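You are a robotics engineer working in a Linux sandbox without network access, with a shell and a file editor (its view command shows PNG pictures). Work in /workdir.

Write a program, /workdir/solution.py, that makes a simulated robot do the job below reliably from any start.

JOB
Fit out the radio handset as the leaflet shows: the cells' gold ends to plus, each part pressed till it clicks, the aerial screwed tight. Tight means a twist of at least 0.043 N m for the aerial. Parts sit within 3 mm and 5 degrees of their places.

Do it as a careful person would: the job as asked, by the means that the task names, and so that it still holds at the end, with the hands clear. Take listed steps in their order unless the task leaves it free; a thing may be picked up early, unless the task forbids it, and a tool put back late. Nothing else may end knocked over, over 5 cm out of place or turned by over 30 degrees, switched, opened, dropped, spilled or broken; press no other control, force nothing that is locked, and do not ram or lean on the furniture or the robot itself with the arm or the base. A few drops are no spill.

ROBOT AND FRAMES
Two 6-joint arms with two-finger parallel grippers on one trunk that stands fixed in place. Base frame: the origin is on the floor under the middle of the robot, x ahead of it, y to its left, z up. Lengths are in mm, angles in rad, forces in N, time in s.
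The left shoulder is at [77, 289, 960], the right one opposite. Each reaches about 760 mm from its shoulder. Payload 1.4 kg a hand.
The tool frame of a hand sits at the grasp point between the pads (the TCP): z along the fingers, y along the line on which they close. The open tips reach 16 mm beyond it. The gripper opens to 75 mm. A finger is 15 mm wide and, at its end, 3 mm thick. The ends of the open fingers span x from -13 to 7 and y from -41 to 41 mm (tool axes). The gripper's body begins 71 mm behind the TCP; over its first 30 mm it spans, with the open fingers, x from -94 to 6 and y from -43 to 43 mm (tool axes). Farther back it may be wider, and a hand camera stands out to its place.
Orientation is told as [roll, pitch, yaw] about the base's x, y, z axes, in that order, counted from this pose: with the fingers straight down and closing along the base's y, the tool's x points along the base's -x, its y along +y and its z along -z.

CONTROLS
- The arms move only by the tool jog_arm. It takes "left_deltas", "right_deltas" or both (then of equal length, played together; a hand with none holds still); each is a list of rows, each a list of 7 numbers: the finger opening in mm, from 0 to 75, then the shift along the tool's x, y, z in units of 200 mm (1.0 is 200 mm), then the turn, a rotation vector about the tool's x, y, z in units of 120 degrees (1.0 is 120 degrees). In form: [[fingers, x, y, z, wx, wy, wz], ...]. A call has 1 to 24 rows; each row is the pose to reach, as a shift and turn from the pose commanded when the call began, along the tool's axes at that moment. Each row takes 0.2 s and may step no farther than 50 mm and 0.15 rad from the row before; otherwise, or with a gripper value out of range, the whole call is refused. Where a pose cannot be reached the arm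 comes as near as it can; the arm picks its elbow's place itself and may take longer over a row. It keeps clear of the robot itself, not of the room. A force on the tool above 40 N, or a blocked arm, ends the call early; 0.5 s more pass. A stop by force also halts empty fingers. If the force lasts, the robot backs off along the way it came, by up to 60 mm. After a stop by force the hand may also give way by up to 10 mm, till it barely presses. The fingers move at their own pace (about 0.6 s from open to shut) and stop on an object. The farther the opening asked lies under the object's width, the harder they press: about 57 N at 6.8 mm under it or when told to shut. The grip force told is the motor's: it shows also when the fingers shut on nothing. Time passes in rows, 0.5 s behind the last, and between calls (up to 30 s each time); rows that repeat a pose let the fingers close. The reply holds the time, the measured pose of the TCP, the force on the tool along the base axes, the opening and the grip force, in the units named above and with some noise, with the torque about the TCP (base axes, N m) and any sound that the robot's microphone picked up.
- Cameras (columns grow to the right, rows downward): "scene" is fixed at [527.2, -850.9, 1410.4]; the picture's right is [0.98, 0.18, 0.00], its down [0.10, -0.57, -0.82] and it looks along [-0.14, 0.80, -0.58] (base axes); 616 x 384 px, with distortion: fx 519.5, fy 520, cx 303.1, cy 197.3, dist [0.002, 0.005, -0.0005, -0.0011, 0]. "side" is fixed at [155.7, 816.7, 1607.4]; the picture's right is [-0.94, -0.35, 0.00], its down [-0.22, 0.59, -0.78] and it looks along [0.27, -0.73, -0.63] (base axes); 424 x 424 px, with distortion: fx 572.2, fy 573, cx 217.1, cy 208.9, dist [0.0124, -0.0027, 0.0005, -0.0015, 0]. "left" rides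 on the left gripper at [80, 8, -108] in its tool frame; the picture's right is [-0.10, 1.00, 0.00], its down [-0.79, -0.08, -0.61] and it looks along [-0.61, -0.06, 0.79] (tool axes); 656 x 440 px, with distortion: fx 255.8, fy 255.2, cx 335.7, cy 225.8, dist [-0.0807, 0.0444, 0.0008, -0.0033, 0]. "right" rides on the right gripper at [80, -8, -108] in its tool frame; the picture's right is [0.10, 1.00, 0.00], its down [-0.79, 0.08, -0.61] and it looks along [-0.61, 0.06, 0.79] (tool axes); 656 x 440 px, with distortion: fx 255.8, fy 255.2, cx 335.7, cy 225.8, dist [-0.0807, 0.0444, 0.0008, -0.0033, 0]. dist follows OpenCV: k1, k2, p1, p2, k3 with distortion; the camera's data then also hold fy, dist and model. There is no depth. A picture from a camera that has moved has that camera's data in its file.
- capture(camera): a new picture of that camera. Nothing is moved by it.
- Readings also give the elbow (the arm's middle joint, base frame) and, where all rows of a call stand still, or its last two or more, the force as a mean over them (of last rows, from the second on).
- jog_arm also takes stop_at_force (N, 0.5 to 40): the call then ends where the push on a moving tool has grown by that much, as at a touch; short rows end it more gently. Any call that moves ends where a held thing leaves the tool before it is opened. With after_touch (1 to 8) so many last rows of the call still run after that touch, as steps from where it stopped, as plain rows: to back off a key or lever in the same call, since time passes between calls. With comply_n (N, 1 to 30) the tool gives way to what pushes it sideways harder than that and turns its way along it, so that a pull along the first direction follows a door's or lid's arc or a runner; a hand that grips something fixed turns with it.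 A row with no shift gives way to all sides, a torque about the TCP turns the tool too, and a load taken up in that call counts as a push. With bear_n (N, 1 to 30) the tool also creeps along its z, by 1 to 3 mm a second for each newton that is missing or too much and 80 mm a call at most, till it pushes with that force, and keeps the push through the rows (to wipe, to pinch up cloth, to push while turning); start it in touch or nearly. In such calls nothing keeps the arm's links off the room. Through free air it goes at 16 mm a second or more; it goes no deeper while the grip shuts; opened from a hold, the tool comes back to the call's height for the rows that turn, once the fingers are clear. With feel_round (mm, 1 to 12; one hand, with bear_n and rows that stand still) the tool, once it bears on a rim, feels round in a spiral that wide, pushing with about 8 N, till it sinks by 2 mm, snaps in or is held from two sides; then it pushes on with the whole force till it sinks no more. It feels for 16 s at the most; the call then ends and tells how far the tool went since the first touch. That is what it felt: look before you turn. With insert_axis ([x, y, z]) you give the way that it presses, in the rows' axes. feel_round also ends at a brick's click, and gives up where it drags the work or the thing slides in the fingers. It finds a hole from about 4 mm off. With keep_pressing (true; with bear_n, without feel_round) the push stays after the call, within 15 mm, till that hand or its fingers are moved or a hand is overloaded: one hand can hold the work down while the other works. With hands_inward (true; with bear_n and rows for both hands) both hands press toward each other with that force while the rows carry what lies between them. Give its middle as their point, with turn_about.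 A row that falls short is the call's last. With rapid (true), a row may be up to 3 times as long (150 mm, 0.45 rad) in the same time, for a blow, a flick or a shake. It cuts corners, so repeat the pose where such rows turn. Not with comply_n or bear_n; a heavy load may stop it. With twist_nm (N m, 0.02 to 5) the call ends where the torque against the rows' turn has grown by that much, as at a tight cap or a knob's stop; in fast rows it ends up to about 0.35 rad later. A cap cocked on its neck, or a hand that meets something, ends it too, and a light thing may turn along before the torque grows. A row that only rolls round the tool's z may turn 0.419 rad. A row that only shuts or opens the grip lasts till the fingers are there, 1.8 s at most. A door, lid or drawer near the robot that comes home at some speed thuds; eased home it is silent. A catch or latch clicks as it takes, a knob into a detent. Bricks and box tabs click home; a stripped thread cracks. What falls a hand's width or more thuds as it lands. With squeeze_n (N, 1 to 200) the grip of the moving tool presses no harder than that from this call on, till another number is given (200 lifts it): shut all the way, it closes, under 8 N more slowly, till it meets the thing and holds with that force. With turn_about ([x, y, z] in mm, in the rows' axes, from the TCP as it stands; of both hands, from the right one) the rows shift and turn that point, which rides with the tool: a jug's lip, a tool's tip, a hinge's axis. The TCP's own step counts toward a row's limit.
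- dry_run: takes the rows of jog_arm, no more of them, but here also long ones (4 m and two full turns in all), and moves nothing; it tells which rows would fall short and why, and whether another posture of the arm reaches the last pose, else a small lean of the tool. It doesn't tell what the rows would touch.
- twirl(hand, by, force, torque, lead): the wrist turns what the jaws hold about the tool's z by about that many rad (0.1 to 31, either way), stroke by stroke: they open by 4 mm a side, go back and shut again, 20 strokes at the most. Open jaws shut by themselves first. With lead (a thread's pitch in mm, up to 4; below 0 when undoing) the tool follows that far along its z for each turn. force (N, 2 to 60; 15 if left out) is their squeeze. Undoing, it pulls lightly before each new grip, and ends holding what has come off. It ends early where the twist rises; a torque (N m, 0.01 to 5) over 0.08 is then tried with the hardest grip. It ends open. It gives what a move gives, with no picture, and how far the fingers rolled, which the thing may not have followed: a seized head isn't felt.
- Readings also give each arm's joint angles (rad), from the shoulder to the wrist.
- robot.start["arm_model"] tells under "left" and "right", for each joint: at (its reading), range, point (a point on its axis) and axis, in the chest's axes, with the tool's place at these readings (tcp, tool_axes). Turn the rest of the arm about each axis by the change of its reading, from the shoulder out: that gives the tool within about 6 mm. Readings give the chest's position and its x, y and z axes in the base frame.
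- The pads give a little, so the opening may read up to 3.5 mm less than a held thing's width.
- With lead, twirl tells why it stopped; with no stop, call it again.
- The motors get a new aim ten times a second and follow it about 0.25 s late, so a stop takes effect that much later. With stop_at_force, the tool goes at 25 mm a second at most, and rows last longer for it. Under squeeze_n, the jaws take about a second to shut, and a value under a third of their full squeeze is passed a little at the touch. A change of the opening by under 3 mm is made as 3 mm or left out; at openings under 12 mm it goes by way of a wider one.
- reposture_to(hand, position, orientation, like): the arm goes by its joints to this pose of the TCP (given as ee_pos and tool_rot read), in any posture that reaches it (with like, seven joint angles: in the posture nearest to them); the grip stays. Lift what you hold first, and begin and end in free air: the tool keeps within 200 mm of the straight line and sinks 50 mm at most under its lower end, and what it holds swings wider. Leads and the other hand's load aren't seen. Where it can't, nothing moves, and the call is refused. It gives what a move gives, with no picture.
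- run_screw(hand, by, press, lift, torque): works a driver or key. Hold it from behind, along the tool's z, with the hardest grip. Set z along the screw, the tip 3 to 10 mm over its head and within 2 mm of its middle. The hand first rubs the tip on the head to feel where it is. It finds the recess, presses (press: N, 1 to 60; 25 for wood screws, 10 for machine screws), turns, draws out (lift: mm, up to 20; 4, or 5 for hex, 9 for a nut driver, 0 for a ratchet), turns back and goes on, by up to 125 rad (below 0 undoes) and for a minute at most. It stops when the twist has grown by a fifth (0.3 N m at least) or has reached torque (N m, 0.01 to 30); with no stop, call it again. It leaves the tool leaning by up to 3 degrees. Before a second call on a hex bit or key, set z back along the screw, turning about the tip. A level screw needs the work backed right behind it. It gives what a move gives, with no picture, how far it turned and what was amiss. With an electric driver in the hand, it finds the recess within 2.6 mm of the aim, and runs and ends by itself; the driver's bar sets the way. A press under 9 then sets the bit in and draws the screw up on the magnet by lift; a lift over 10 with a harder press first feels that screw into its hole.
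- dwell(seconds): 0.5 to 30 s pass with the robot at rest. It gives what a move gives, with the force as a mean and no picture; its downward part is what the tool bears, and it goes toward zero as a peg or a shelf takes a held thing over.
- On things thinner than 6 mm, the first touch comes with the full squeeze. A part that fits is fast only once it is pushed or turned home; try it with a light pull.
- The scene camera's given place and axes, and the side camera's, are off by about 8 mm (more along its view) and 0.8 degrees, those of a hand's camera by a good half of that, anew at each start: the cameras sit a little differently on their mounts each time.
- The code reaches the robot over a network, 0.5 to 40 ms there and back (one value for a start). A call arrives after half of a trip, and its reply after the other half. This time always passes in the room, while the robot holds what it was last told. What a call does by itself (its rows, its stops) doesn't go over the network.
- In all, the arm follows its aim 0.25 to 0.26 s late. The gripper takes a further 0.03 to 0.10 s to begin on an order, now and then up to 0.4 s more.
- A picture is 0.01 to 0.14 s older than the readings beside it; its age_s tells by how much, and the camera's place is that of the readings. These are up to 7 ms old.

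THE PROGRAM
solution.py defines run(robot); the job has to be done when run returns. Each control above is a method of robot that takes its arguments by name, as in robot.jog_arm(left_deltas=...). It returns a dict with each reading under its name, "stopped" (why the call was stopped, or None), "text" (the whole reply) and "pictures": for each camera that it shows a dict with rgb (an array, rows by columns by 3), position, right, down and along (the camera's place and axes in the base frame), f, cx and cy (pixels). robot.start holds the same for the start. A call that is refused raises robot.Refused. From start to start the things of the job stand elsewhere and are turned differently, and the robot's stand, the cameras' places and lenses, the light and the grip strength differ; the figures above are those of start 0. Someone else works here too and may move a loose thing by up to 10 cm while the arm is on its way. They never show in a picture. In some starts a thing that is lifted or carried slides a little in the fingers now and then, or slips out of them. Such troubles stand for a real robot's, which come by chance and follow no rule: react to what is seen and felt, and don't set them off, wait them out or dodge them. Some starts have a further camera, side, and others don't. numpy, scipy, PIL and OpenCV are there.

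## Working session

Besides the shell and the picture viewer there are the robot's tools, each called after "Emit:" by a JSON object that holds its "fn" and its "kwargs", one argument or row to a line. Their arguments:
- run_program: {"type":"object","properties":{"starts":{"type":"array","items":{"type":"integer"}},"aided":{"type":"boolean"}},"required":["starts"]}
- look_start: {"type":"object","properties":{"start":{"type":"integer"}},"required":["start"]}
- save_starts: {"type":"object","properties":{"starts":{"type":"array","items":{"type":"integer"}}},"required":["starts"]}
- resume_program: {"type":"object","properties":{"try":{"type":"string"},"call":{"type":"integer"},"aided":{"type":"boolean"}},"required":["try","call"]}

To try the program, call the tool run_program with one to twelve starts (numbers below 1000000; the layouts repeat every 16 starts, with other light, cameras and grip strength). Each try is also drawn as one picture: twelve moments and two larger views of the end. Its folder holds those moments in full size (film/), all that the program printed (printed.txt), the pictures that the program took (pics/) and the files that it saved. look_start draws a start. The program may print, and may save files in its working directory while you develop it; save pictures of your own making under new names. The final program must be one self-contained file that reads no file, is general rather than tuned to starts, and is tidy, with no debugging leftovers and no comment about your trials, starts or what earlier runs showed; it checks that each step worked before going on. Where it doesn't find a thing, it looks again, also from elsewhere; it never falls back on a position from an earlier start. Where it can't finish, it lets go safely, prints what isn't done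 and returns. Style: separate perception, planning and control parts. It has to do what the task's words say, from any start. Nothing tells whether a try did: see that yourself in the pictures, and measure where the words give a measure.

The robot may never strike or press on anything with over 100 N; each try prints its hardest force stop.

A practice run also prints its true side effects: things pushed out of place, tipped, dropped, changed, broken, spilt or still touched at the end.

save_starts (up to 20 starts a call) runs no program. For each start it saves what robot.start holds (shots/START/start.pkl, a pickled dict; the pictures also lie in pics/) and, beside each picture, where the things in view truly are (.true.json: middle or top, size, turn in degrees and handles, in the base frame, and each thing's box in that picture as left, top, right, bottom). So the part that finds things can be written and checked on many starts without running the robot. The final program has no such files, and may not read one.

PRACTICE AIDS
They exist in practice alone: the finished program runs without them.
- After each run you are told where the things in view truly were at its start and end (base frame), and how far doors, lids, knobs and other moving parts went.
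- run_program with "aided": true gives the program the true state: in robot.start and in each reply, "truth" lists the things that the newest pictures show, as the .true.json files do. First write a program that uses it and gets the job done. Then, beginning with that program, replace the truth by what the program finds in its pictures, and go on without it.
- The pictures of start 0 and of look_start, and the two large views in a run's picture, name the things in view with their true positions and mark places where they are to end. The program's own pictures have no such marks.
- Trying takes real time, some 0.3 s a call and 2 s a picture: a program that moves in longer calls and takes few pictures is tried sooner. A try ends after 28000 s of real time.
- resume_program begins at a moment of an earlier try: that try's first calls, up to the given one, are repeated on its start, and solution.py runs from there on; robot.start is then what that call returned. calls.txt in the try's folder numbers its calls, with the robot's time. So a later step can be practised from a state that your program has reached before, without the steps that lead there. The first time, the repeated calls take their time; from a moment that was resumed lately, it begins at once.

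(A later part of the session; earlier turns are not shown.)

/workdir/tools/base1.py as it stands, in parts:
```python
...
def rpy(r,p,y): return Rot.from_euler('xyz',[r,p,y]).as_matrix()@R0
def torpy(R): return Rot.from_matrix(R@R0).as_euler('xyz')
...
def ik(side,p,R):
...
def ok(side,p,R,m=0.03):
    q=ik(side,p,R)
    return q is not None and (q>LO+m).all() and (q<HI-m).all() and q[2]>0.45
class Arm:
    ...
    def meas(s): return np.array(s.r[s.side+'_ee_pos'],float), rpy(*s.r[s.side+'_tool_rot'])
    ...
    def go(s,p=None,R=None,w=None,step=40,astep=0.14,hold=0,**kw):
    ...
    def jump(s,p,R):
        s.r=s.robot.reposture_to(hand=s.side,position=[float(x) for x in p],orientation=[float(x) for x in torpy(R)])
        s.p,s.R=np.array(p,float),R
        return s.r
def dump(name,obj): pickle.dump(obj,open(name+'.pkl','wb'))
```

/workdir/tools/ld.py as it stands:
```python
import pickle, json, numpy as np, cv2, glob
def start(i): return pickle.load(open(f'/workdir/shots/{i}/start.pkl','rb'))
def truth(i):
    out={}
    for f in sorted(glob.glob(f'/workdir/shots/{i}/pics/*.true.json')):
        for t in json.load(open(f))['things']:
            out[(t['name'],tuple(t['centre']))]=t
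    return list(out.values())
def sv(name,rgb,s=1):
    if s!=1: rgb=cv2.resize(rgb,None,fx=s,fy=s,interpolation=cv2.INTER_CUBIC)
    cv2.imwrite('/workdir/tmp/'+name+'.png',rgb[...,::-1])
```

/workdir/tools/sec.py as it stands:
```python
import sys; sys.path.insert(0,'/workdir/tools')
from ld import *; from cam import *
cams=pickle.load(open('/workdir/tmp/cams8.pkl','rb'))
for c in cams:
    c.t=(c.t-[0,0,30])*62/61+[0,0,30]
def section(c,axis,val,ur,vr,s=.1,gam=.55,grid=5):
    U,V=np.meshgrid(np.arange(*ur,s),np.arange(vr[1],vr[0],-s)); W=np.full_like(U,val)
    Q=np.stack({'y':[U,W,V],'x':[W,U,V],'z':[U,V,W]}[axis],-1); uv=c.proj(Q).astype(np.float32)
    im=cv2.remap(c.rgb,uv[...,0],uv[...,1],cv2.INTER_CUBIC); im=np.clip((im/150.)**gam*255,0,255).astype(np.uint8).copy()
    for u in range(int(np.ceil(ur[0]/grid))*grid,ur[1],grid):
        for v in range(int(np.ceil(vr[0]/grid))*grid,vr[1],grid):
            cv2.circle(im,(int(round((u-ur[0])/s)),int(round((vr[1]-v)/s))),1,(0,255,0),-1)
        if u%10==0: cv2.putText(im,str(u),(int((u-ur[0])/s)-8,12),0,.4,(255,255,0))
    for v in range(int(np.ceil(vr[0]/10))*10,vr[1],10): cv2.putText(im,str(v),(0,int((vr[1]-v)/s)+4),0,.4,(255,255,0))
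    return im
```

View /workdir/tmp/a.png

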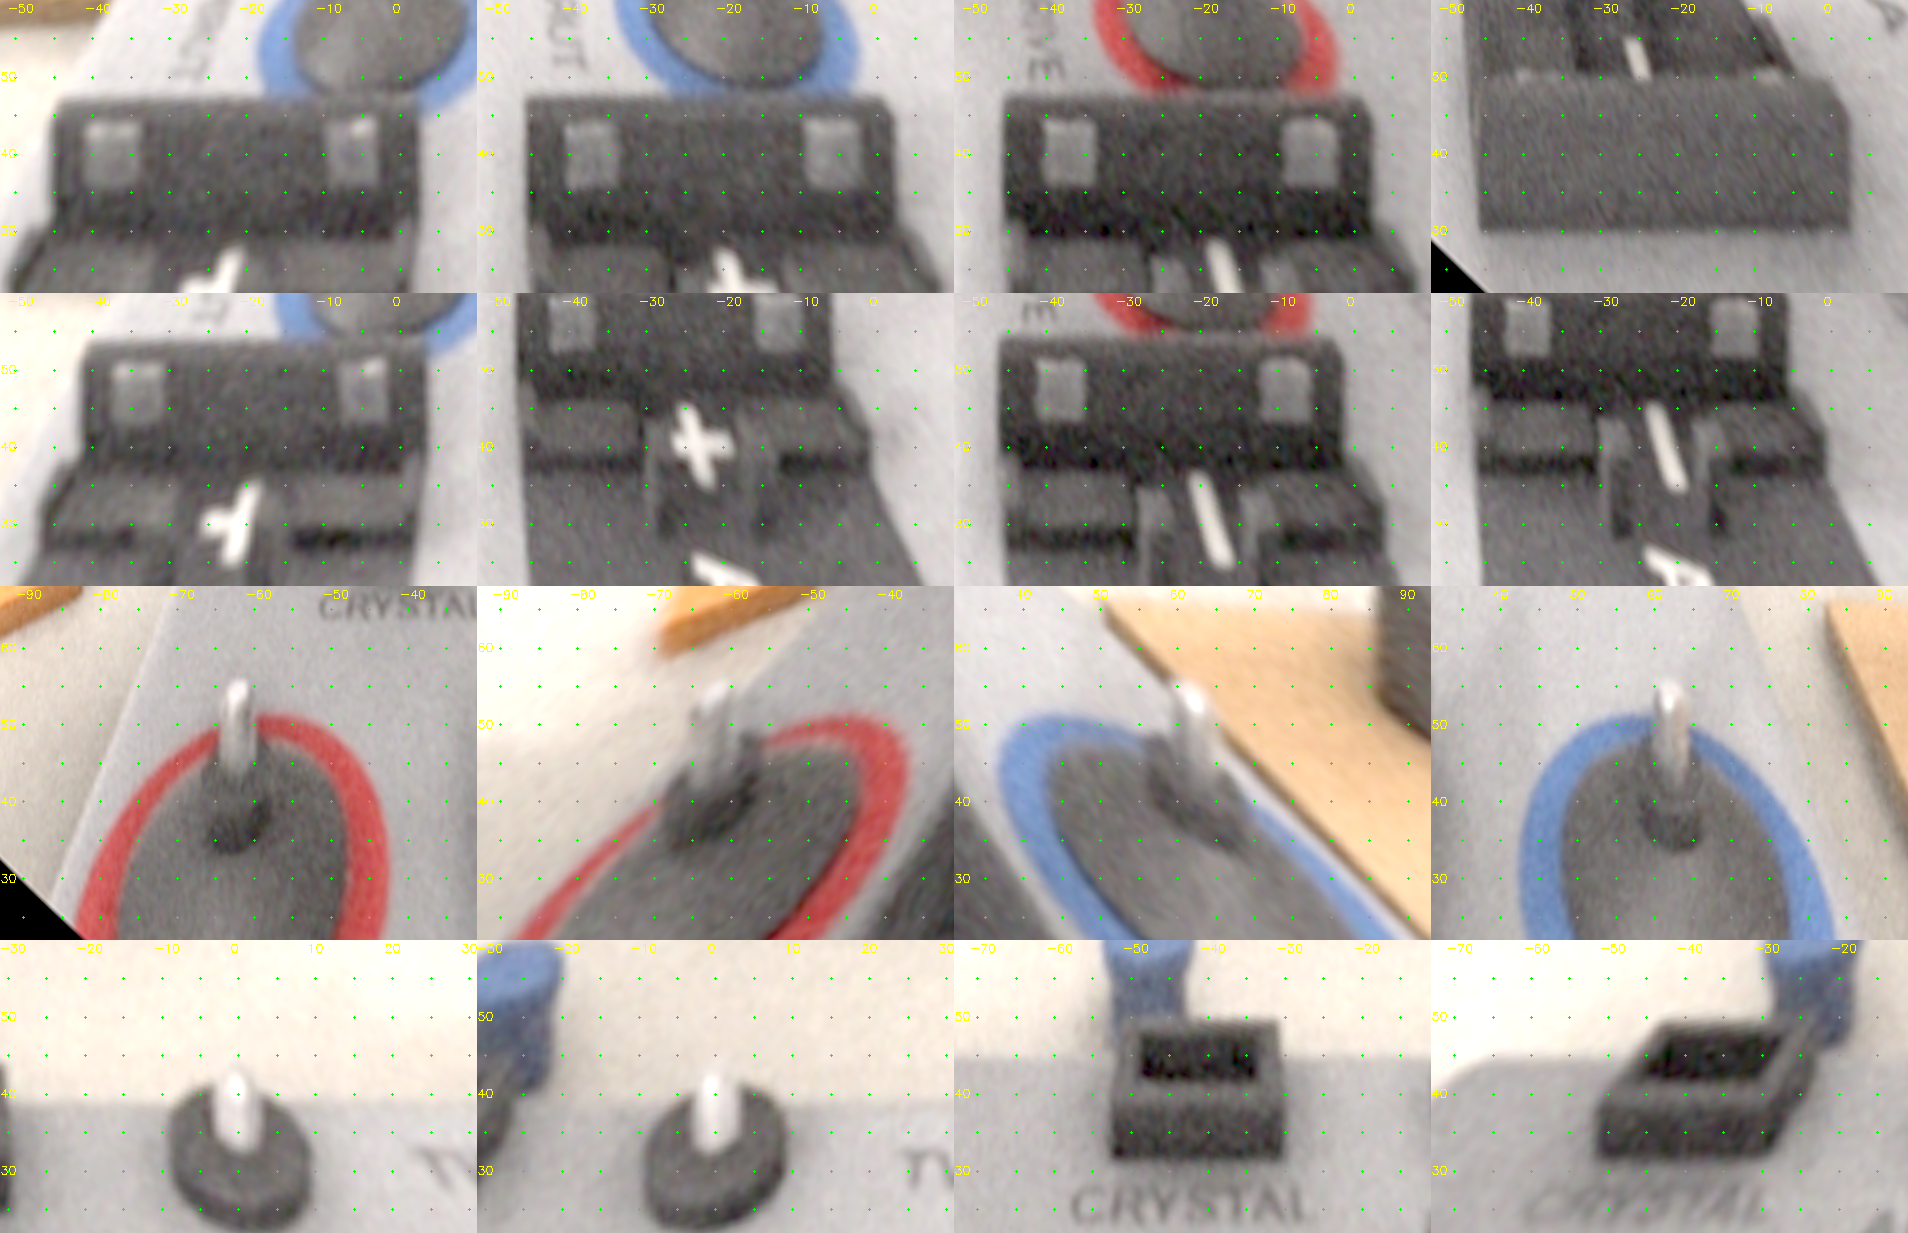

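```bash
cd /workdir; cat > tools/kin0.py <<'E'
import numpy as np
from scipy.spatial.transform import Rotation as Rot
def rv(v): return Rot.from_rotvec(v).as_matrix()
def lg(R): return Rot.from_matrix(R).as_rotvec()
def fk(side,q):
    sg=1 if side=='left' else -1
    pts=np.array([[60,300*sg,960],[80,300*sg,960],[80,300*sg,1224],[325,300*sg,1284],[399,300*sg,1284],[434.3,300*sg,1284.]])
    ax=np.array([[0,0,-sg],[0,1,0],[0,1,0],[0,1,0],[0,0,sg],[-sg,0,0.]])
    d=np.asarray(q)-[0,0,np.pi/2,0,np.pi/2,0]
    R=np.eye(3); t=np.zeros(3); A=[];P=[]
    for j in range(6):
        A.append(R@ax[j]); P.append(R@pts[j]+t)
        Rj=rv(ax[j]*d[j]); t=t+R@(pts[j]-Rj@pts[j]); R=R@Rj
    return R@np.array([565.3,300*sg,1240])+t, R@np.array([[0,0,1],[0,1,0],[-1,0,0.]]), np.array(A), np.array(P)
E
cat > /tmp/a.py <<'E'
exec(open('/workdir/tools/sec.py').read())
from kin0 import *
from base1 import rpy, ik
from scipy.optimize import least_squares
log=pickle.load(open('runs/003_start8/log.pkl','rb'))[:15]
Q=[];HE=[]
for l in log:
    r=l[2]; q=np.delete(r['left_joint angles'],2); p,R,_,_=fk('left',q); c=Cam(l[1]['pictures']['left']); Q.append(q)
    pr,Rr=np.array(r['left_ee_pos']),rpy(*r['left_tool_rot'])
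    HE.append((Rr.T@(c.t-pr),Rr.T@c.R)); print(p-pr,np.degrees(lg(R@Rr.T)),HE[-1][0])
t0=np.mean([h[0] for h in HE],0); Rc=HE[0][1]
Q=[ik('left',(lambda c:c.t-c.R@Rc.T@t0)(Cam(l[1]['pictures']['left'])),Cam(l[1]['pictures']['left']).R@Rc.T) for l in log]
def res(x,show=False):
    out=[]
    for q,c in zip(Q,cams):
        p,R,_,_=fk('left',q+x[:6]); R2=R@rv(x[6:9]); ct=p+R@(t0+x[9:12]); cR=R2@Rc
        H=Rz(np.radians(-86)+x[12]); o=np.array([433,53,740.])+[x[13],x[14],x[15]]
        tt=H@c.t*(1+x[16])+o; RR=H@c.R
        e=lg(RR@cR.T); tgt=o+[0,0,30]
        d=(tt-ct)+np.cross(e,tgt-tt)
        out+=[np.degrees(e)*3,d]
        if show: print(np.degrees(e),d)
    return np.concatenate(out+[x[:6]/.05,x[6:9]/.01,x[9:12]/4,[x[12]/.005],x[13:16]/.5,[x[16]/.01]])
s=least_squares(res,np.zeros(17),x_scale='jac'); x=s.x; res(x,True); print(np.degrees(x[:9]),x[9:12],np.degrees(x[12]),x[13:16],x[16]*100)
E
python3 /tmp/a.py
```

```text
[ 0.02 -0.2   0.27] [-0.01 -0.03  0.1 ] [  80.59    8.63 -106.93]
[ 0.04 -0.23 -0.42] [-0.01  0.04 -0.08] [  80.85    8.85 -106.66]
[ 0.12  0.6  -0.18] [0.   0.06 0.07] [  80.9     8.47 -106.58]
[-0.32 -0.6  -0.15] [-0.06 -0.02 -0.04] [  80.62    8.46 -106.59]
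[-0.01  0.21 -0.27] [0.04 0.01 0.06] [  80.64    8.35 -106.77]
[ 0.47 -0.44  0.5 ] [-0.09 -0.05  0.07] [  80.86    8.78 -106.81]
[ 0.01 -0.11 -0.44] [0.03 0.02 0.01] [  80.83    8.74 -106.73]
[-0.12 -0.04 -0.22] [-0.01 -0.02 -0.01] [  80.82    8.49 -106.71]
[ 0.04 -0.53  0.16] [-0.03 -0.05 -0.07] [  80.9     8.76 -106.67]
[0.7  0.18 0.26] [-0.12 -0.06  0.01] [  81.04    8.95 -106.76]
[ 0.03 -0.25 -0.16] [-0.05 -0.04  0.01] [  80.72    8.43 -106.86]
[-0.2   0.12  0.01] [ 0.01  0.02 -0.08] [  80.88    8.49 -106.68]
[-0.49 -0.36 -0.12] [-0.06  0.11 -0.08] [  80.8     8.62 -106.92]
[-0.27 -0.47  0.13] [-0.06  0.04 -0.06] [  80.78    8.69 -106.53]
[ 0.32  0.62 -0.18] [0.09 0.05 0.01] [  80.69    8.51 -106.56]
[-0.18  0.26  0.29] [-0.1   0.59 -0.12]
[0.09 0.01 0.01] [-0.27 -0.34  0.47]
[ 0.31 -0.23 -0.13] [ 0.99 -0.62 -0.21]
[-0.44  0.34  0.21] [ 0.41  0.08 -0.25]
[-0.04 -0.24  0.  ] [-0.45 -0.41 -0.  ]
[ 0.46  0.01 -0.06] [-0.51 -0.08  0.31]
[-0.15 -0.06  0.14] [ 0.3   0.82 -0.17]
[ 0.3  -0.08 -0.01] [-0.78 -0.71  0.22]
[-0.21 -0.03  0.02] [ 0.13  0.19 -0.22]
[-0.01  0.09 -0.03] [ 0.54  0.65 -0.12]
[ 0.16 -0.03 -0.21] [-0.76 -0.86 -0.28]
[ 0.01  0.05 -0.01] [0.36 0.25 0.19]
[ 0.26  0.06 -0.19] [0.04 0.46 0.06]
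[0.   0.15 0.07] [-0.01 -0.26  0.28]
[-0.09 -0.02  0.03] [ 0.29 -0.09  0.03]
[ 0.47 -0.22  0.31 -0.26  2.5   5.22  0.06  0.08 -0.34] [-1.69  2.92  0.64] -0.10205026746295794 [-0.04  0.08 -0.05] 0.02783727280403034
```

```bash
cd /workdir; cat tools/base1.py > solution.py; cat >> solution.py <<'E'
def run(robot):
    L=Arm(robot,'left'); Rr=Arm(robot,'right'); log=[]; pics=[]
    Rr.jump([300,-300,950],rpy(0,0,0))
    L.jump([430,180,860],rpy(0,-0.2,-0.3))
    def rec(tag):
        p,R=L.meas(); log.append((tag,L.p,L.R,p,R,L.r))
    rec('jump')
    p0=L.p.copy()
    for ax in range(3):
        for d in [2,4,6,8,10,14,20,18,16,14,12,10,6,0,-6,-5,-4,-3,-2,0]:
            L.go(p0+np.eye(3)[ax]*d); rec(('ax',ax,d))
    L.r=robot.dwell(seconds=3); rec('dwell')
    print(robot.dry_run(left_deltas=[[75,0,0,0,0,0,0]])['text'])
    print(robot.dry_run(left_deltas=[[75,-3,0,0,0,0,0]])['text'])
    rng=np.random.default_rng(0)
    for k in range(40):
        while 1:
            p=np.array([rng.uniform(380,560),rng.uniform(100,260),rng.uniform(850,880)]); R=rpy(rng.uniform(-.2,.2),-rng.uniform(0,.5),rng.uniform(-1.2,.8))
            if ok('left',p,R) and L.go(p,R) is not None: break
        rec('rand')
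    # touch the table
    L.jump([440,290,860],rpy(0,0,0)); L.go([440,290,790],w=30); rec('above')
    L.go([440,290,720],stop_at_force=6,step=5); rec('touch'); print(L.r['text'])
    L.r=robot.dwell(seconds=1); rec('dwell'); print(L.r['text'])
    L.go(L.p+[0,0,40]); rec('up');print(L.meas())
    # look at the gripper
    L.jump([400,90,900],rpy(0,0,0))
    for w,pos,R in ((75,[400,90,900],rpy(0,0,0)),(20,[400,90,900],rpy(0,0,0)),(20,[400,90,900],rpy(0,0,-1.57)),(75,[400,90,900],rpy(0,0,-1.57)),(20,[400,90,900],rpy(0,0,1.2))):
        L.go(pos,R,w=w,hold=4)
        if not pics: Rr.jump([400,-120,960],rpy(0,-0.75,1.57))
        pics.append((robot.capture(camera='right'),robot.capture(camera='left'),L.r))
    dump('log',(log,pics))
E
```

```text
(no output)
```

Emit:
{"fn": "run_program", "kwargs": {
  "starts": [4]
}}

```text
start 4: the program ran to its end; ended at 148 s after 127 calls; force stops 0; side effects: none; picture: runs/004_start4/film.png
truly, at the start (base frame, mm): radio handset middle [479.0, -11.0, 767.0], turned 2.0 degrees; green cell middle [612.0, -224.0, 747.0], turned 29.0 degrees; green cell middle [464.0, -132.0, 747.0], turned -8.0 degrees; cell cover middle [570.0, 140.0, 752.0], turned 147.0 degrees; crystal middle [433.0, 95.0, 744.0], turned 85.0 degrees; red stick knob middle [495.0, 205.0, 750.0], turned 173.0 degrees; blue stick knob middle [660.0, 227.0, 750.0], turned -169.0 degrees; aerial middle [527.0, -192.0, 798.0], turned -97.0 degrees; cell holder middle [475.0, -186.0, 750.0], turned -97.0 degrees; black two-by-two sloped brick middle [455.0, -325.0, 752.0], turned 94.0 degrees; black two-by-two sloped brick middle [530.0, -325.0, 752.0], turned 97.0 degrees; yellow two-by-two sloped brick middle [455.0, -415.0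, 752.0], turned 87.0 degrees; red two-by-two sloped brick middle [605.0, -325.0, 752.0], turned -90.0 degrees; red two-by-two sloped brick middle [530.0, -415.0, 752.0], turned 92.0 degrees
truly, at the end (base frame, mm): radio handset middle [479.0, -11.0, 767.0], turned 2.0 degrees; green cell middle [612.0, -224.0, 747.0], turned 29.0 degrees; green cell middle [464.0, -132.0, 747.0], turned -8.0 degrees; cell cover middle [570.0, 140.0, 752.0], turned 147.0 degrees; crystal middle [433.0, 95.0, 744.0], turned 85.0 degrees; red stick knob middle [495.0, 205.0, 750.0], turned 173.0 degrees; blue stick knob middle [660.0, 227.0, 750.0], turned -169.0 degrees; aerial middle [527.0, -192.0, 798.0], turned -97.0 degrees; cell holder middle [475.0, -186.0, 750.0], turned -97.0 degrees; black two-by-two sloped brick middle [455.0, -325.0, 752.0], turned 94.0 degrees; black two-by-two sloped brick middle [530.0, -325.0, 752.0], turned 97.0 degrees; red two-by-two sloped brick middle [605.0, -325.0, 752.0], turned -90.0 degrees; yellow two-by-two sloped brick middle [455.0, -415.0, 752.0], turned 87.0 degrees; red two-by-two sloped brick middle [530.0, -415.0, 752.0], turned 92.0 degrees; grey two-by-four building plate middle [605.0, -415.0, 745.0], turned -82.0 degrees; leaflet middle [799.0, -18.0, 873.0], turned -90.0 degrees
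truly, parts that move: toy wheel turns from 0 (shut) to 360 (open) degrees: 0 at the start, 0 to 0 on the way, 0 at the end
every row is in reach
left hand would fall short: row 1 (row 1: the arm can't take that pose from this posture; short by 475.0 mm and 0.0 rad; no clear posture reaches the last pose from here)
clock: 127.7
left_ee_pos: [447.2, 290.2, 732.0]
left_tool_rot: [0.011, -0.019, 0.006]
left_force: [0.2, -0.5, 1.5]
left_wrist_torque: [0.03, 0.03, 0.05]
left_width: 29.7
left_grip_force: 0.0
left_joint angles: [0.026, 0.894, 0.0, 1.567, 0.663, 1.583, 0.031]
left_elbow: [286.1, 294.0, 1124.9]
right_ee_pos: [300.3, -301.0, 949.5]
right_tool_rot: [-0.009, 0.012, -0.012]
right_force: [3.1, 1.2, 1.0]
right_wrist_torque: [-0.05, 0.05, 0.02]
right_width: 74.9
right_grip_force: 0.1
right_joint angles: [0.0, 0.066, 0.0, 1.881, 1.206, 1.58, 0.012]
right_elbow: [96.9, -300.1, 1222.9]
left joints allow a turn about the tool's z of: [2.094, -2.094]
chest position: [-0.1, -0.2, 959.9]
chest axes: [[1.0, 0.0, 0.0], [0.0, 1.0, 0.0], [0.0, 0.0, 1.0]]
clock: 129.2
left_ee_pos: [447.6, 290.2, 731.9]
left_tool_rot: [0.011, -0.021, 0.006]
left_force: [0.0, -0.2, 2.7]
left_mean force: [0.53, -0.17, 1.81]
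left_wrist_torque: [0.04, 0.03, 0.02]
left_width: 29.7
left_grip_force: 0.1
left_joint angles: [0.026, 0.894, 0.0, 1.567, 0.66, 1.583, 0.031]
left_elbow: [286.1, 294.0, 1124.9]
right_ee_pos: [300.3, -301.0, 949.5]
right_tool_rot: [-0.009, 0.012, -0.012]
right_force: [2.8, 0.0, 1.2]
right_mean force: [2.84, 0.06, 0.98]
right_wrist_torque: [-0.05, 0.07, -0.06]
right_width: 74.9
right_grip_force: 0.1
right_joint angles: [0.0, 0.066, 0.0, 1.881, 1.206, 1.58, 0.012]
right_elbow: [96.9, -300.1, 1222.9]
chest position: [-0.1, -0.2, 959.9]
chest axes: [[1.0, 0.0, 0.0], [0.0, 1.0, 0.0], [0.0, 0.0, 1.0]]
(array([440.7, 290.3, 745.2]), array([[-1.  , -0.  , -0.01],
       [-0.  ,  1.  ,  0.01],
       [ 0.  ,  0.01, -1.  ]]))
```

```bash
cd /workdir; cat > /tmp/a.py <<'E'
import sys; sys.path.insert(0,'/workdir/tools')
from ld import *; from base1 import *
log,pics=pickle.load(open('runs/004_start4/log.pkl','rb'))
p0=log[0][1]
np.set_printoptions(precision=1,suppress=True,linewidth=190,formatter={'float':lambda x:'%5.1f'%x})
for tag,pc,Rc,p,R,r in log[:62:1]:
    if tag[0]=='ax' and tag[1]==1: continue
    qc=ik('left',pc,Rc); q=ik('left',p,R)
    print(tag[1:] if tag[0]=='ax' else tag,p-p0,(q-qc)*1000,np.array(r['left_force']))
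for tag,pc,Rc,p,R,r in log[62:80]:
    qc=ik('left',pc,Rc); q=ik('left',p,R)
    print(tag,p-pc,(q-qc)*1000,np.sign(qc-last).astype(int) if 'last' in dir() else '',np.array(r['left_force'])); last=q
ims=[p[0]['pictures']['right']['rgb'] for p in pics]+[pics[1][1]['pictures']['left']['rgb']]
sv('a',np.vstack([np.hstack(ims[i:i+3]) for i in (0,3)]))
E
python3 /tmp/a.py
```

```text
jump [-15.8  -0.2  -0.1] [  3.5   1.9  -1.6  63.0  -8.7  52.2] [  0.2  -0.1  -0.5]
(0, 2) [ -4.8  -1.3  -0.4] [  3.3  -4.9   9.1  14.5  -8.5  15.0] [ -1.8   1.3   0.4]
(0, 4) [ -4.8  -1.1  -0.6] [  4.3 -11.7  20.5  10.0  -8.3  16.1] [ -3.5   0.1  -0.4]
(0, 6) [ -1.8  -1.5   1.1] [  5.0 -18.0  23.2   4.7  -7.2  14.8] [ -4.1   0.8   0.5]
(0, 8) [  3.1  -3.1   4.4] [  6.7 -24.5  19.8  -1.4  -6.7  15.4] [ -5.4   1.9  -0.7]
(0, 10) [  4.5  -3.6   3.9] [  8.3 -25.5  23.5  -4.2  -6.4  16.9] [ -4.5   1.2  -0.1]
(0, 14) [ 10.9  -5.2   3.9] [ 10.3 -24.2  22.2 -14.1  -6.7  14.9] [ -5.2   1.9  -1.1]
(0, 20) [ 18.0  -4.7   4.0] [  8.5 -25.6  24.7 -20.1  -5.6  15.2] [ -5.9   1.2  -0.9]
(0, 18) [ 17.5  -4.6   4.3] [  7.3 -18.1  11.2 -11.2  -6.3  12.0] [ -4.6   0.5  -0.2]
(0, 16) [ 17.6  -4.7   4.5] [  6.0 -10.8  -1.2  -6.1  -6.6  10.7] [ -1.4  -0.7   0.6]
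(0, 14) [ 17.6  -4.8   4.7] [  4.8  -3.8 -13.0  -1.2  -6.8   9.6] [  1.5  -1.3   1.7]
(0, 12) [ 13.8  -3.7   1.9] [  3.5   0.9  -9.1   0.1  -7.2   8.3] [  2.8  -1.0   1.6]
(0, 10) [ 12.2  -3.3   0.8] [  2.3   7.6 -15.2   4.5  -7.5   7.1] [  2.9  -0.9   0.2]
(0, 6) [  4.2  -1.1  -5.0] [ -0.0  22.6 -14.6  15.8  -8.3   4.9] [  5.6  -1.2   1.0]
(0, 0) [ -3.8   0.5  -9.1] [ -2.3  32.0 -11.2  17.1  -9.4   0.7] [  5.7  -1.6  -0.8]
(0, -6) [ -9.2   1.1  -7.5] [ -4.2  27.8 -10.8  16.9 -10.1  -3.0] [  4.9  -1.1   0.3]
(0, -5) [ -8.7   1.0  -7.8] [ -3.5  24.0  -3.8  10.6  -9.9  -2.4] [  4.2  -0.6  -0.1]
(0, -4) [ -8.7   1.1  -7.9] [ -3.0  20.6   1.8   8.5  -9.8  -1.9] [  4.0  -0.8  -0.7]
(0, -3) [ -8.7   1.3  -8.0] [ -2.7  17.1   7.5   6.2  -9.8  -1.6] [  3.7  -0.9  -0.3]
(0, -2) [ -8.7   1.4  -8.1] [ -2.2  15.5  10.4   6.9  -9.7  -1.0] [  0.6   0.6  -1.3]
(0, 0) [ -8.7   1.5  -8.3] [ -0.8   8.9  21.5   2.5  -9.4   0.2] [ -2.2   1.4  -1.5]
(2, 2) [ -5.7  -0.4  -6.1] [  1.4  11.0  17.2  -6.3  -8.7   3.4] [ -1.0   0.0  -1.5]
(2, 4) [ -5.8  -0.4  -5.9] [  1.5  12.9  21.8 -12.9  -8.7   3.5] [ -0.9   0.5  -1.7]
(2, 6) [ -5.8  -0.4  -5.8] [  1.5  15.3  26.1 -19.6  -8.7   3.5] [ -1.8  -0.1  -2.7]
(2, 8) [ -5.6  -0.8  -4.3] [  2.3  18.6  23.1 -17.8  -8.6   4.3] [ -1.8   0.8  -2.3]
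(2, 10) [ -5.7  -0.4  -3.0] [  1.4  19.3  24.9 -19.3  -8.7   3.4] [ -0.6  -0.1  -2.1]
(2, 14) [ -6.4  -0.2  -0.7] [  1.5  23.6  25.3 -18.1  -9.0   2.5] [ -0.7   0.0  -3.3]
(2, 20) [ -5.8  -0.6   3.7] [  1.9  28.9  23.8 -19.8  -8.9   3.0] [  0.2  -0.3  -3.2]
(2, 18) [ -6.6  -0.4   3.6] [  2.0  28.3  16.8  -7.3  -9.0   3.1] [ -1.4   0.1  -3.2]
(2, 16) [ -6.6  -0.5   3.5] [  2.3  24.6  14.7  -3.4  -8.9   3.3] [  0.4  -0.4  -2.4]
(2, 14) [ -6.5  -0.5   3.4] [  2.2  22.8   9.5   3.6  -8.9   3.3] [  0.5   0.8  -1.3]
(2, 12) [ -6.5  -0.5   3.2] [  2.3  20.7   5.1  10.0  -9.1   2.3] [  1.4   0.1  -0.9]
(2, 10) [ -5.1  -0.8   2.9] [  1.9  19.4  -0.1  11.5  -9.1   2.0] [  1.6  -0.8  -0.1]
(2, 6) [ -2.8  -1.8   2.9] [  2.6  14.7  -9.7  15.9  -8.8   2.6] [  3.7  -1.4  -0.6]
(2, 0) [ -3.1  -1.4  -1.4] [  1.9   7.6  -5.9  15.2  -8.9   1.9] [  3.7  -2.4   0.4]
(2, -6) [ -1.3  -2.1  -4.1] [  1.8   1.3 -10.1  15.7  -9.7   1.8] [  2.6  -0.3   1.3]
(2, -5) [ -0.4  -2.3  -4.1] [  1.6   2.4  -7.6   8.0  -9.3   3.5] [  3.0  -0.9   1.7]
(2, -4) [ -0.4  -2.2  -4.1] [  1.3   3.7  -5.3   4.5  -9.4   3.3] [  1.9  -0.4   0.5]
(2, -3) [ -0.5  -2.5  -4.0] [  2.2   4.9  -3.4   1.3  -9.6   2.1] [  1.4  -1.4   0.0]
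(2, -2) [ -0.4  -2.3  -3.9] [  1.6   6.2  -1.6  -1.8  -9.3   3.5] [  0.9   0.0   0.4]
(2, 0) [ -0.4  -2.2  -3.8] [  1.3   8.7   2.7  -8.5  -9.4   3.3] [  1.0   0.4  -0.6]
dwell [ -0.4  -2.2  -3.8] [  1.3   8.7   2.7  -8.5  -9.4   3.3] [  1.3  -0.9   0.1]
rand [ -9.9   4.7   1.9] [ -9.4 -22.6  21.1  20.4 -26.0 -43.7]  [ -3.7   2.2   1.0]
rand [  0.4  -0.8 -12.8] [  7.5  31.1   3.9 -27.3  21.6  43.1] [-1 -1  1  1 -1 -1] [  3.5  -1.6  -1.8]
rand [  2.4   0.7   9.7] [ -6.9 -30.4  22.6 -26.2 -23.9 -44.3] [ 1  1 -1  1  1  1] [ -5.8   2.5  -0.8]
rand [ -7.8  -2.5  -6.2] [  9.3  25.1 -17.7  40.2 -12.0 -22.0] [-1 -1  1 -1  1  1] [  3.3  -2.3  -0.5]
rand [  0.8  -1.7   4.6] [ -6.4 -26.5  24.6 -27.6 -28.9 -16.0] [ 1  1 -1  1  1  1] [ -4.8   3.2  -0.6]
rand [ -1.7  -1.1  12.6] [  8.6 -30.9   3.6  12.2  24.3  39.2] [-1  1  1 -1 -1 -1] [ -2.3  -0.8   2.2]
rand [  3.2   1.8  -4.4] [  6.0  21.4 -16.2  -1.1  34.1  27.3] [-1 -1  1 -1 -1 -1] [  4.8   0.4   0.4]
rand [  6.6  -3.5   5.1] [ -5.2 -31.0  30.8 -55.0 -32.0 -50.9] [ 1  1 -1  1  1  1] [ -6.9   3.3  -1.2]
rand [  3.9   1.9  -6.4] [  7.2  24.2  -8.3 -20.4  35.3  50.4] [-1 -1  1 -1 -1 -1] [  3.4  -1.1  -0.6]
rand [  4.3  -8.8   3.1] [ -5.0 -22.0  19.6 -44.9 -55.8 -41.1] [ 1  1 -1  1  1  1] [ -3.4   1.8  -1.0]
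rand [ -1.3  -4.3   5.2] [  8.6 -20.0  12.6 -13.0 -14.4 -42.7] [-1  1 -1  1  1  1] [ -4.7   2.0  -0.4]
rand [ -9.7  -1.8  -6.1] [  6.9  22.7 -13.2  46.4  -6.4 -20.7] [-1 -1  1 -1  1  1] [  3.2   0.0  -0.7]
rand [  7.4  -1.3   5.2] [ -8.4 -26.2  24.7 -58.9 -27.5 -31.4] [ 1  1 -1  1  1  1] [ -4.8   1.3  -0.1]
rand [  7.0   2.6   9.6] [ -5.5 -32.9  27.0 -37.7  13.2  22.2] [ 1  1 -1  1 -1 -1] [ -8.3   2.1  -1.8]
rand [  3.3  -5.6  -8.8] [  5.7  27.3 -12.3 -12.8 -10.0  19.2] [-1 -1  1  1  1 -1] [  5.8  -2.2   0.3]
rand [-13.2  -6.4   5.1] [  7.4 -40.4  45.2  11.5 -36.4 -31.7] [-1  1 -1 -1  1  1] [ -6.4   1.8   0.0]
rand [  5.6  -1.0  -3.1] [  6.9  23.2 -15.1 -14.2  24.7  42.4] [-1 -1  1 -1 -1 -1] [  4.0  -1.2   0.3]
rand [  2.9  -5.3   7.0] [  7.3 -23.7  15.1 -27.5 -17.4 -45.2] [-1  1 -1  1  1  1] [ -5.7   0.5  -1.7]
```

View /workdir/tmp/a.png

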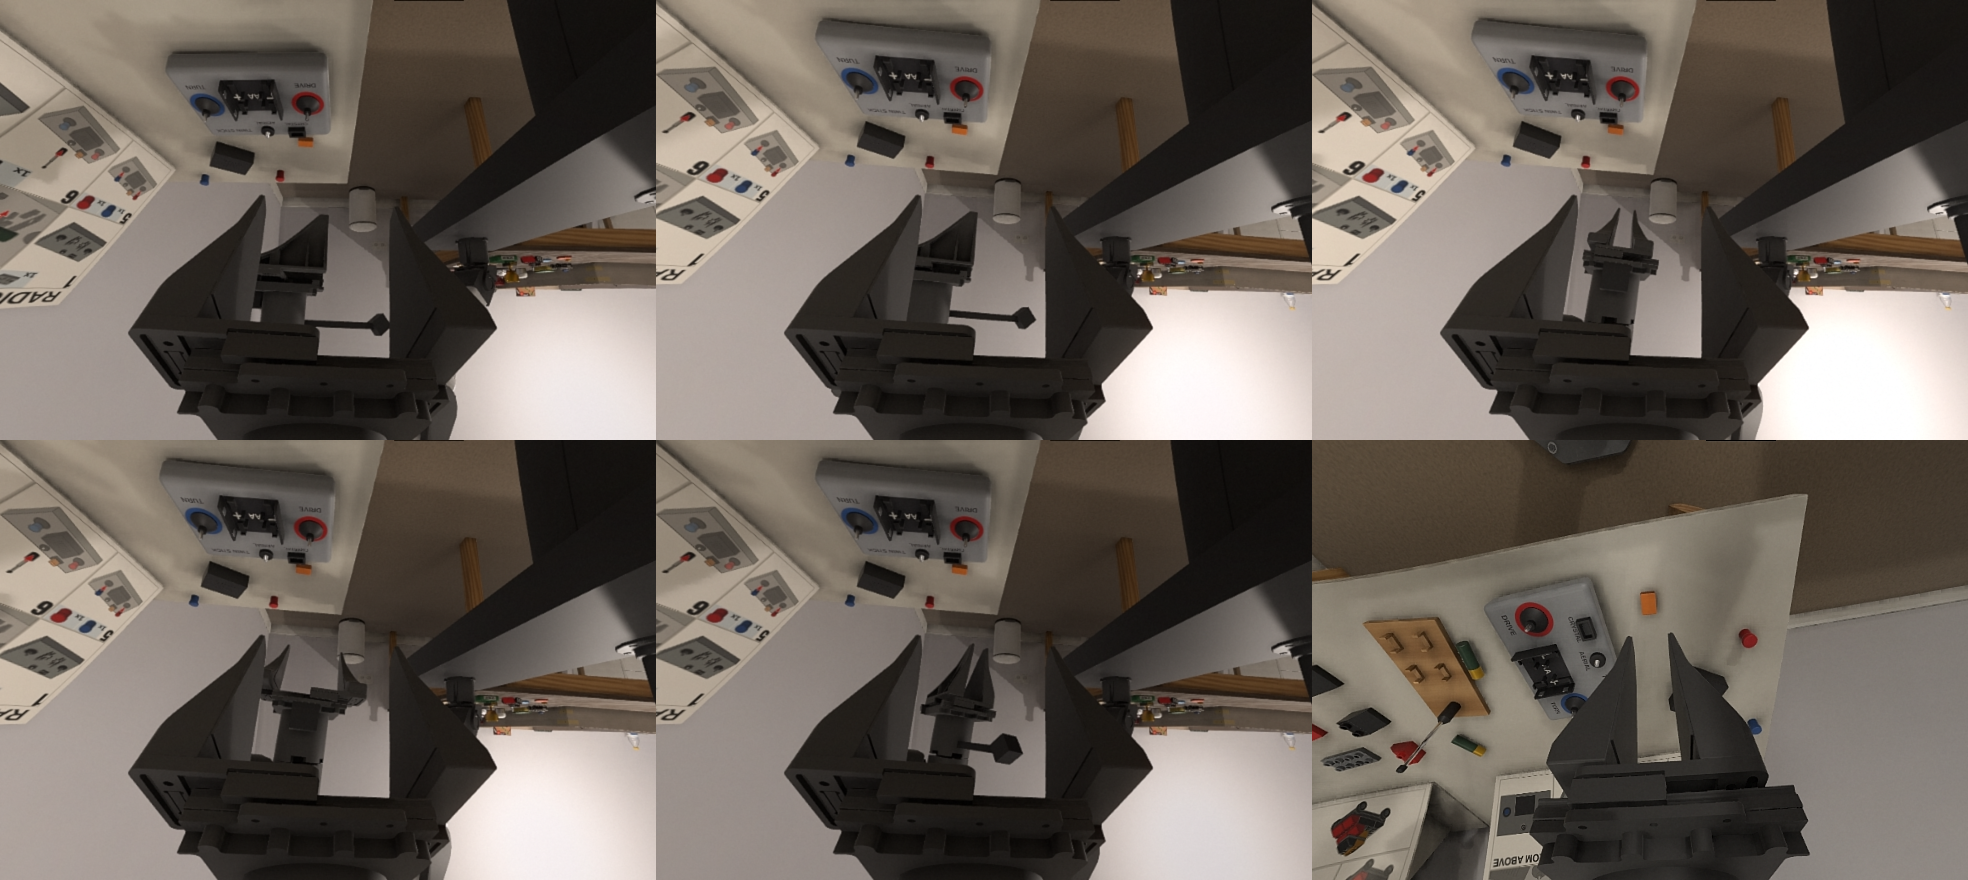

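```bash
cd /workdir; cat > /tmp/a.py <<'E'
import sys; sys.path.insert(0,'/workdir/tools')
from ld import *; from base1 import *; from kin0 import fk
log,pics=pickle.load(open('runs/004_start4/log.pkl','rb'))
np.set_printoptions(precision=2,suppress=True,linewidth=190)
E=[];T=[]
for tag,pc,Rc,p,R,r in log[1:102]:
    qc=ik('left',pc,Rc); q=ik('left',p,R); _,_,A,P=fk('left',q)
    J=np.vstack([np.cross(A,(p-P)/1000).T,A.T]); w=np.r_[r['left_force'],r['left_wrist_torque']]
    E.append(q-qc);T.append(J.T@w)
E=np.array(E);T=np.array(T)
for sl in (slice(0,61),slice(61,None)):
  for j in range(6):
    a=np.polyfit(E[sl,j],T[sl,j],1); print(j,a,np.std(T[sl,j]-np.polyval(a,E[sl,j])),T[sl,j].min(),T[sl,j].max())
for k in range(20,41): print(log[k+1][0],E[k]*1000,T[k])
E
python3 /tmp/a.py
```

```text
0 [21.67 -0.03] 0.19005416792688995 -0.5219099999999999 0.4659
1 [-3.14  0.27] 0.5646818880919662 -0.9345436284242006 1.2482989781752336
2 [76.24 -0.54] 0.43376138982458257 -2.0649995444909166 2.0951266006089893
3 [-39.81  -0.03] 0.5509583170697901 -1.3881702981575705 1.41687063846865
4 [-7.74 -0.09] 0.09250983481862649 -0.24071294829126585 0.18903167059779652
5 [ 5.1  -0.02] 0.029222328512706956 -0.11988254026093555 0.09312205830841128
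0 [21.5   0.03] 0.2707991239961495 -0.5876800000000001 0.6132299999999999
1 [-17.29   0.17] 0.435768825621501 -0.749489271032571 1.5017345102208495
2 [81.92 -0.29] 0.5453628665582007 -2.170731827792302 2.4561950005098194
3 [-23.69   0.02] 1.1849007523108979 -1.5299239739642432 2.1034119526716375
4 [ 0.37 -0.01] 0.1270948279655219 -0.26066293784290256 0.27142092781967186
5 [ 2.06 -0.01] 0.14783589886888412 -0.2957110433339836 0.29966528420408634
('ax', 1, 2) [ 1.17 11.46 16.22  5.23 -7.58  4.16] [ 0.03  0.4   0.31  0.06 -0.02 -0.01]
('ax', 1, 4) [ 3.37 12.16 14.75  6.   -7.73  8.27] [-0.03  0.5   0.23 -0.06 -0.02  0.02]
('ax', 1, 6) [ 7.37 14.3  11.45  7.15 -6.91 12.19] [ 0.02  0.72  0.63  0.18 -0.05  0.06]
('ax', 1, 8) [11.48 17.06  6.79  9.06 -6.07 16.22] [ 0.26  0.46  0.03 -0.25 -0.15  0.06]
('ax', 1, 10) [ 8.71 18.04  4.85  8.07 -4.03 15.42] [ 0.24  0.4   0.16 -0.06 -0.18  0.07]
('ax', 1, 14) [ 9.05 21.43 -0.31  9.88 -3.68 15.71] [ 0.13  0.09 -0.55 -0.52 -0.08  0.06]
('ax', 1, 20) [  7.3   27.18 -10.37  14.19  -1.19  15.86] [ 0.22 -0.55 -1.45 -0.97 -0.1   0.08]
('ax', 1, 18) [ 3.2  25.04 -7.11 13.09 -1.36  9.89] [-0.44 -0.04 -1.18 -1.04  0.16 -0.04]
('ax', 1, 16) [ 0.93 25.44 -6.07 11.68 -2.23  5.7 ] [-0.03  0.02 -0.98 -0.86  0.01 -0.04]
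('ax', 1, 14) [-1.05 23.32 -2.84 10.56 -2.05  1.8 ] [ 0.13  0.21 -0.95 -0.94 -0.08 -0.02]
('ax', 1, 12) [-5.46 21.17  0.03  9.9  -4.27 -4.48] [-0.17  0.21 -0.55 -0.61  0.07 -0.05]
('ax', 1, 10) [-9.61 18.31  4.4   8.38 -5.12 -8.55] [-0.12  0.17 -0.16 -0.23  0.   -0.04]
('ax', 1, 6) [-7.26 13.99 12.3   3.77 -6.53 -9.13] [-0.03  0.53  0.38  0.04  0.01 -0.03]
('ax', 1, 0) [ -8.24   9.19  20.52   1.26  -9.46 -11.99] [-0.21  0.75  0.74  0.26  0.07 -0.06]
('ax', 1, -6) [ -7.04   1.7   23.49  -3.39 -11.55 -10.76] [-0.08  0.61  1.11  0.65  0.05 -0.12]
('ax', 1, -5) [ -5.07   2.94  21.16  -2.29 -10.79  -6.85] [-0.52  0.82  1.01  0.42  0.19 -0.07]
('ax', 1, -4) [ -3.02   4.31  19.04  -1.53 -10.38  -4.84] [ 0.19  0.78  1.05  0.48 -0.08 -0.02]
('ax', 1, -3) [ -1.84   4.9   18.14  -1.2  -10.12  -3.7 ] [ 0.06  0.76  0.7   0.21 -0.02 -0.08]
('ax', 1, -2) [-0.02  6.15 16.21 -0.51 -9.75 -1.92] [-0.27  0.51  0.55  0.22  0.09 -0.06]
('ax', 1, 0) [ 1.18  8.41 13.15  0.3  -8.72  3.18] [ 0.06  0.49  0.47  0.14 -0.1   0.03]
('ax', 2, 2) [ 1.42 11.   17.18 -6.32 -8.68  3.42] [ 0.1   0.62  0.65  0.21 -0.09  0.04]
```

```bash
cd /workdir; cat > /tmp/a.py <<'E'
import sys; sys.path.insert(0,'/workdir/tools')
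from ld import *; from base1 import *; from kin0 import fk
log,pics=pickle.load(open('runs/004_start4/log.pkl','rb'))
np.set_printoptions(precision=2,suppress=True,linewidth=190)
E=[];Js=[];W=[]
for tag,pc,Rc,p,R,r in log[1:102]:
    qc=ik('left',pc,Rc); q=ik('left',p,R); _,_,A,P=fk('left',q)
    Js.append(np.vstack([np.cross(A,(p-P)/1000).T,A.T])); W.append(np.r_[r['left_force'],r['left_wrist_torque']]); E.append(q-qc)
E=np.array(E);W=np.array(W)
def fit(M,rows,name,n=61):
    X=np.concatenate([np.hstack([m*e,m]) for m,e in zip(M[:n],E)]); y=W[:n,rows].ravel()
    k=np.linalg.lstsq(X,y,rcond=None)[0]; print(name,k,(X@k-y).reshape(n,-1).std(0))
for n in (61,101):
  fit([np.linalg.inv(J.T)[:3] for J in Js],slice(0,3),'full F',n)
  fit([np.linalg.inv(J.T)[3:] for J in Js],slice(3,6),'full T',n)
  fit([np.linalg.pinv(J[:3].T) for J in Js],slice(0,3),'pos',n)
  for lam in (.01,.03,.05,.1):
    fit([np.linalg.solve(J@J.T+lam**2*np.eye(6),J)[:3] for J in Js],slice(0,3),'dls%g'%lam,n)
print(W[:61].std(0))
E
python3 /tmp/a.py
```

```text
full F [ 38.03  28.41  26.98   5.75  92.83 -11.04 -43.98  32.34  32.21  32.26  10.57  43.11] [0.78 0.53 0.52]
full T [-4.3  -0.08 -0.24  2.48  1.51  3.58 -0.37  0.04  0.11  0.07  0.14 -0.05] [0.02 0.02 0.02]
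pos [  50.14   25.52  116.63   12.98  -38.44 -151.32    2.57    0.94   -2.38    1.49    0.27  -20.43] [1.25 0.64 0.86]
dls0.01 [ 38.15  28.52  27.15   5.78  93.65 -11.1  -47.45  32.74  32.61  32.67  11.23  46.53] [0.78 0.53 0.52]
dls0.03 [ 39.15  29.37  28.5    6.05 100.88 -11.64 -74.06  37.2   36.99  37.15  16.28  72.76] [0.77 0.53 0.51]
dls0.05 [  41.15   30.94   31.27    6.49  117.29  -12.79 -120.85   50.04   49.62   50.05   25.17  119.03] [0.77 0.53 0.5 ]
dls0.1 [  48.47   36.77   44.96    7.54  175.7   -16.72 -251.55   94.07   91.8    94.58   50.46  249.79] [0.76 0.53 0.5 ]
full F [20.54 23.63 20.48  0.43  4.05  1.95  0.8   0.35  0.17  0.24 -0.46 -0.73] [1.12 0.64 0.7 ]
full T [-6.49 -0.12  0.01  1.16  1.07  1.24 -0.15 -0.06 -0.06 -0.02  0.05 -0.02] [0.03 0.03 0.03]
pos [ 24.13  18.95 124.31   1.91   2.79  29.74  -0.27   1.95  -3.67   3.12  -0.49   0.3 ] [1.56 0.71 0.96]
dls0.01 [20.6  23.89 20.72  0.58  4.02  1.94  0.85  0.34  0.16  0.24 -0.48 -0.77] [1.11 0.64 0.69]
dls0.03 [20.99 25.75 22.57  1.62  3.95  1.88  1.25  0.29  0.12  0.2  -0.57 -1.17] [1.03 0.62 0.64]
dls0.05 [21.48 28.75 26.13  3.27  4.2   1.85  2.05  0.24  0.08  0.17 -0.77 -1.94] [0.96 0.61 0.58]
dls0.1 [22.77 37.49 42.11  7.81  6.78  2.12  4.51  0.31  0.13  0.26 -1.35 -4.38] [0.99 0.6  0.6 ]
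[2.78 0.95 1.15 0.02 0.04 0.03]
```

```bash
cd /workdir; cat > tools/base2.py <<'E'
from_=None
def fk(side,q):
    sg=1 if side=='left' else -1
    pts=np.array([[60,300*sg,960],[80,300*sg,960],[80,300*sg,1224],[325,300*sg,1284],[399,300*sg,1284],[434.3,300*sg,1284.]])
    ax=np.array([[0,0,-sg],[0,1,0],[0,1,0],[0,1,0],[0,0,sg],[-sg,0,0.]])
    d=np.asarray(q)-[0,0,np.pi/2,0,np.pi/2,0]
    R=np.eye(3); t=np.zeros(3); A=[];P=[]
    for j in range(6):
        A.append(R@ax[j]); P.append(R@pts[j]+t)
        Rj=rv(ax[j]*d[j]); t=t+R@(pts[j]-Rj@pts[j]); R=R@Rj
    return R@np.array([565.3,300*sg,1240])+t, R@np.array([[0,0,1],[0,1,0],[-1,0,0.]]), np.array(A), np.array(P)
def jac(side,q):
    p,_,A,P=fk(side,q); return np.vstack([np.cross(A,p-P).T,A.T])
class JArm:
    def __init__(s,robot,side):
        s.robot,s.side=robot,side; s.take(robot.start); s.c=s.q.copy(); s.w=75; s.log=[]
        s.lag=np.array([[8,26,13,18,12,14],[-8,-26,-23,-16,-12,-14]])/1000
    def take(s,r):
        s.r=r; s.p=np.array(r[s.side+'_ee_pos'],float); s.R=rpy(*r[s.side+'_tool_rot']); s.q=ik(s.side,s.p,s.R); s.F=np.array(r[s.side+'_force'])
    def jump(s,p,R):
        s.take(s.robot.reposture_to(hand=s.side,position=[float(x) for x in p],orientation=[float(x) for x in torpy(R)])); s.c=ik(s.side,p,R)
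    def play(s,qs,tag='',**kw):
        p0,R0_,_,_=fk(s.side,s.c); rows=[]
        for q in qs:
            p,R,_,_=fk(s.side,q); rows.append([float(x) for x in [s.w,*(R0_.T@(p-p0)/200),*(lg(R0_.T@R)/np.radians(120))]])
        s.take(s.robot.jog_arm(**{s.side+'_deltas':rows},**kw)); s.c=np.array(qs[-1])
        s.log.append((tag,s.c,s.q,s.r))
        for k in s.r:
            if 'reach' in k: print(k,s.r[k])
        if s.r['stopped']: print('STOP',s.r['stopped'])
    def ramp(s,c,n=4,hold=1,**kw):
        a,b=fk(s.side,s.c),fk(s.side,c)
        n=min(22,max(n,int(np.linalg.norm(a[0]-b[0])/25)+1,int(np.linalg.norm(lg(a[1].T@b[1]))/.08)+1))
        t=np.arange(1,n+1)/n; t=1-(1-t)**1.5
        s.play([s.c+(c-s.c)*k for k in t]+[c]*hold,**kw)
    def servo(s,p,R,tol=.4,n=8):
        qt=ik(s.side,p,R); lever=np.array([450,450,350,240,170,80]); errs=[]
        for it in range(n):
            e=qt-s.q; act=abs(e)*lever>tol*.7; sg=(e<0).astype(int); c=s.c.copy(); q0=s.q.copy()
            c[act]=(qt+s.lag[sg,range(6)])[act]
            s.ramp(c,tag='servo')
            for j in np.where(act)[0]:
                d=1-2*sg[j]; moved=(s.q[j]-q0[j])*d
                if moved>.001 or moved>.5*abs(e[j]): s.lag[sg[j],j]+=(.7 if abs(e[j])<.05 else 0)*(c[j]-s.q[j]-s.lag[sg[j],j])
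                else: s.lag[sg[j],j]+=d*.002
            errs.append(np.linalg.norm(s.p-p))
            if errs[-1]<tol: break
        print('servo',np.array(errs),'rot',np.degrees(lg(s.R@R.T)),(s.lag*1000).round().ravel())
E
cat tools/base1.py tools/base2.py > solution.py; cat >> solution.py <<'E'
def run(robot):
    L=JArm(robot,'left'); Rr=JArm(robot,'right')
    Rr.jump([300,-300,950],rpy(0,0,0))
    L.jump([430,180,860],rpy(0,-0.2,-0.3))
    rng=np.random.default_rng(0)
    for k in range(5):
        while 1:
            p=np.array([rng.uniform(400,540),rng.uniform(100,240),rng.uniform(820,850)]); R=rpy(0,-rng.uniform(0,.4),rng.uniform(-1,.5))
            if ok('left',p,R,.1): break
        L.servo(p,R)
        L.servo(p+rng.normal(size=3)*1.5,R)
        L.servo(p+[0,0,-10],R)
    L.w=0
    for R in (rpy(0,0,-.2),rpy(0,-.4,-.2),rpy(0,0,1.2)):
        L.jump([500,135,800],R); L.servo([500,135,765],R,tol=1)
        c0=L.c.copy(); base=ik('left',[500,135,765],R)
        for d in (5,10,15,20,25,30,40,50,60,40,20,0):
            L.ramp(c0+ik('left',[500,135,765-d],R)-base,tag='press',hold=3); print(d,L.p,np.degrees(lg(L.R@R.T)),(L.c-L.q)*1000,L.r.get('left_mean force'),L.r['left_wrist_torque'])
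        L.servo([500,135,790],R,tol=3)
    R=rpy(0,-.3,-.2); L.servo([500,135,760],R,tol=1)
    for b in (5,15,25):
        L.play([L.c]*10,bear_n=b); print(L.r['text'][:420]); 
    dump('log',L.log)
E
```

```text
(no output)
```

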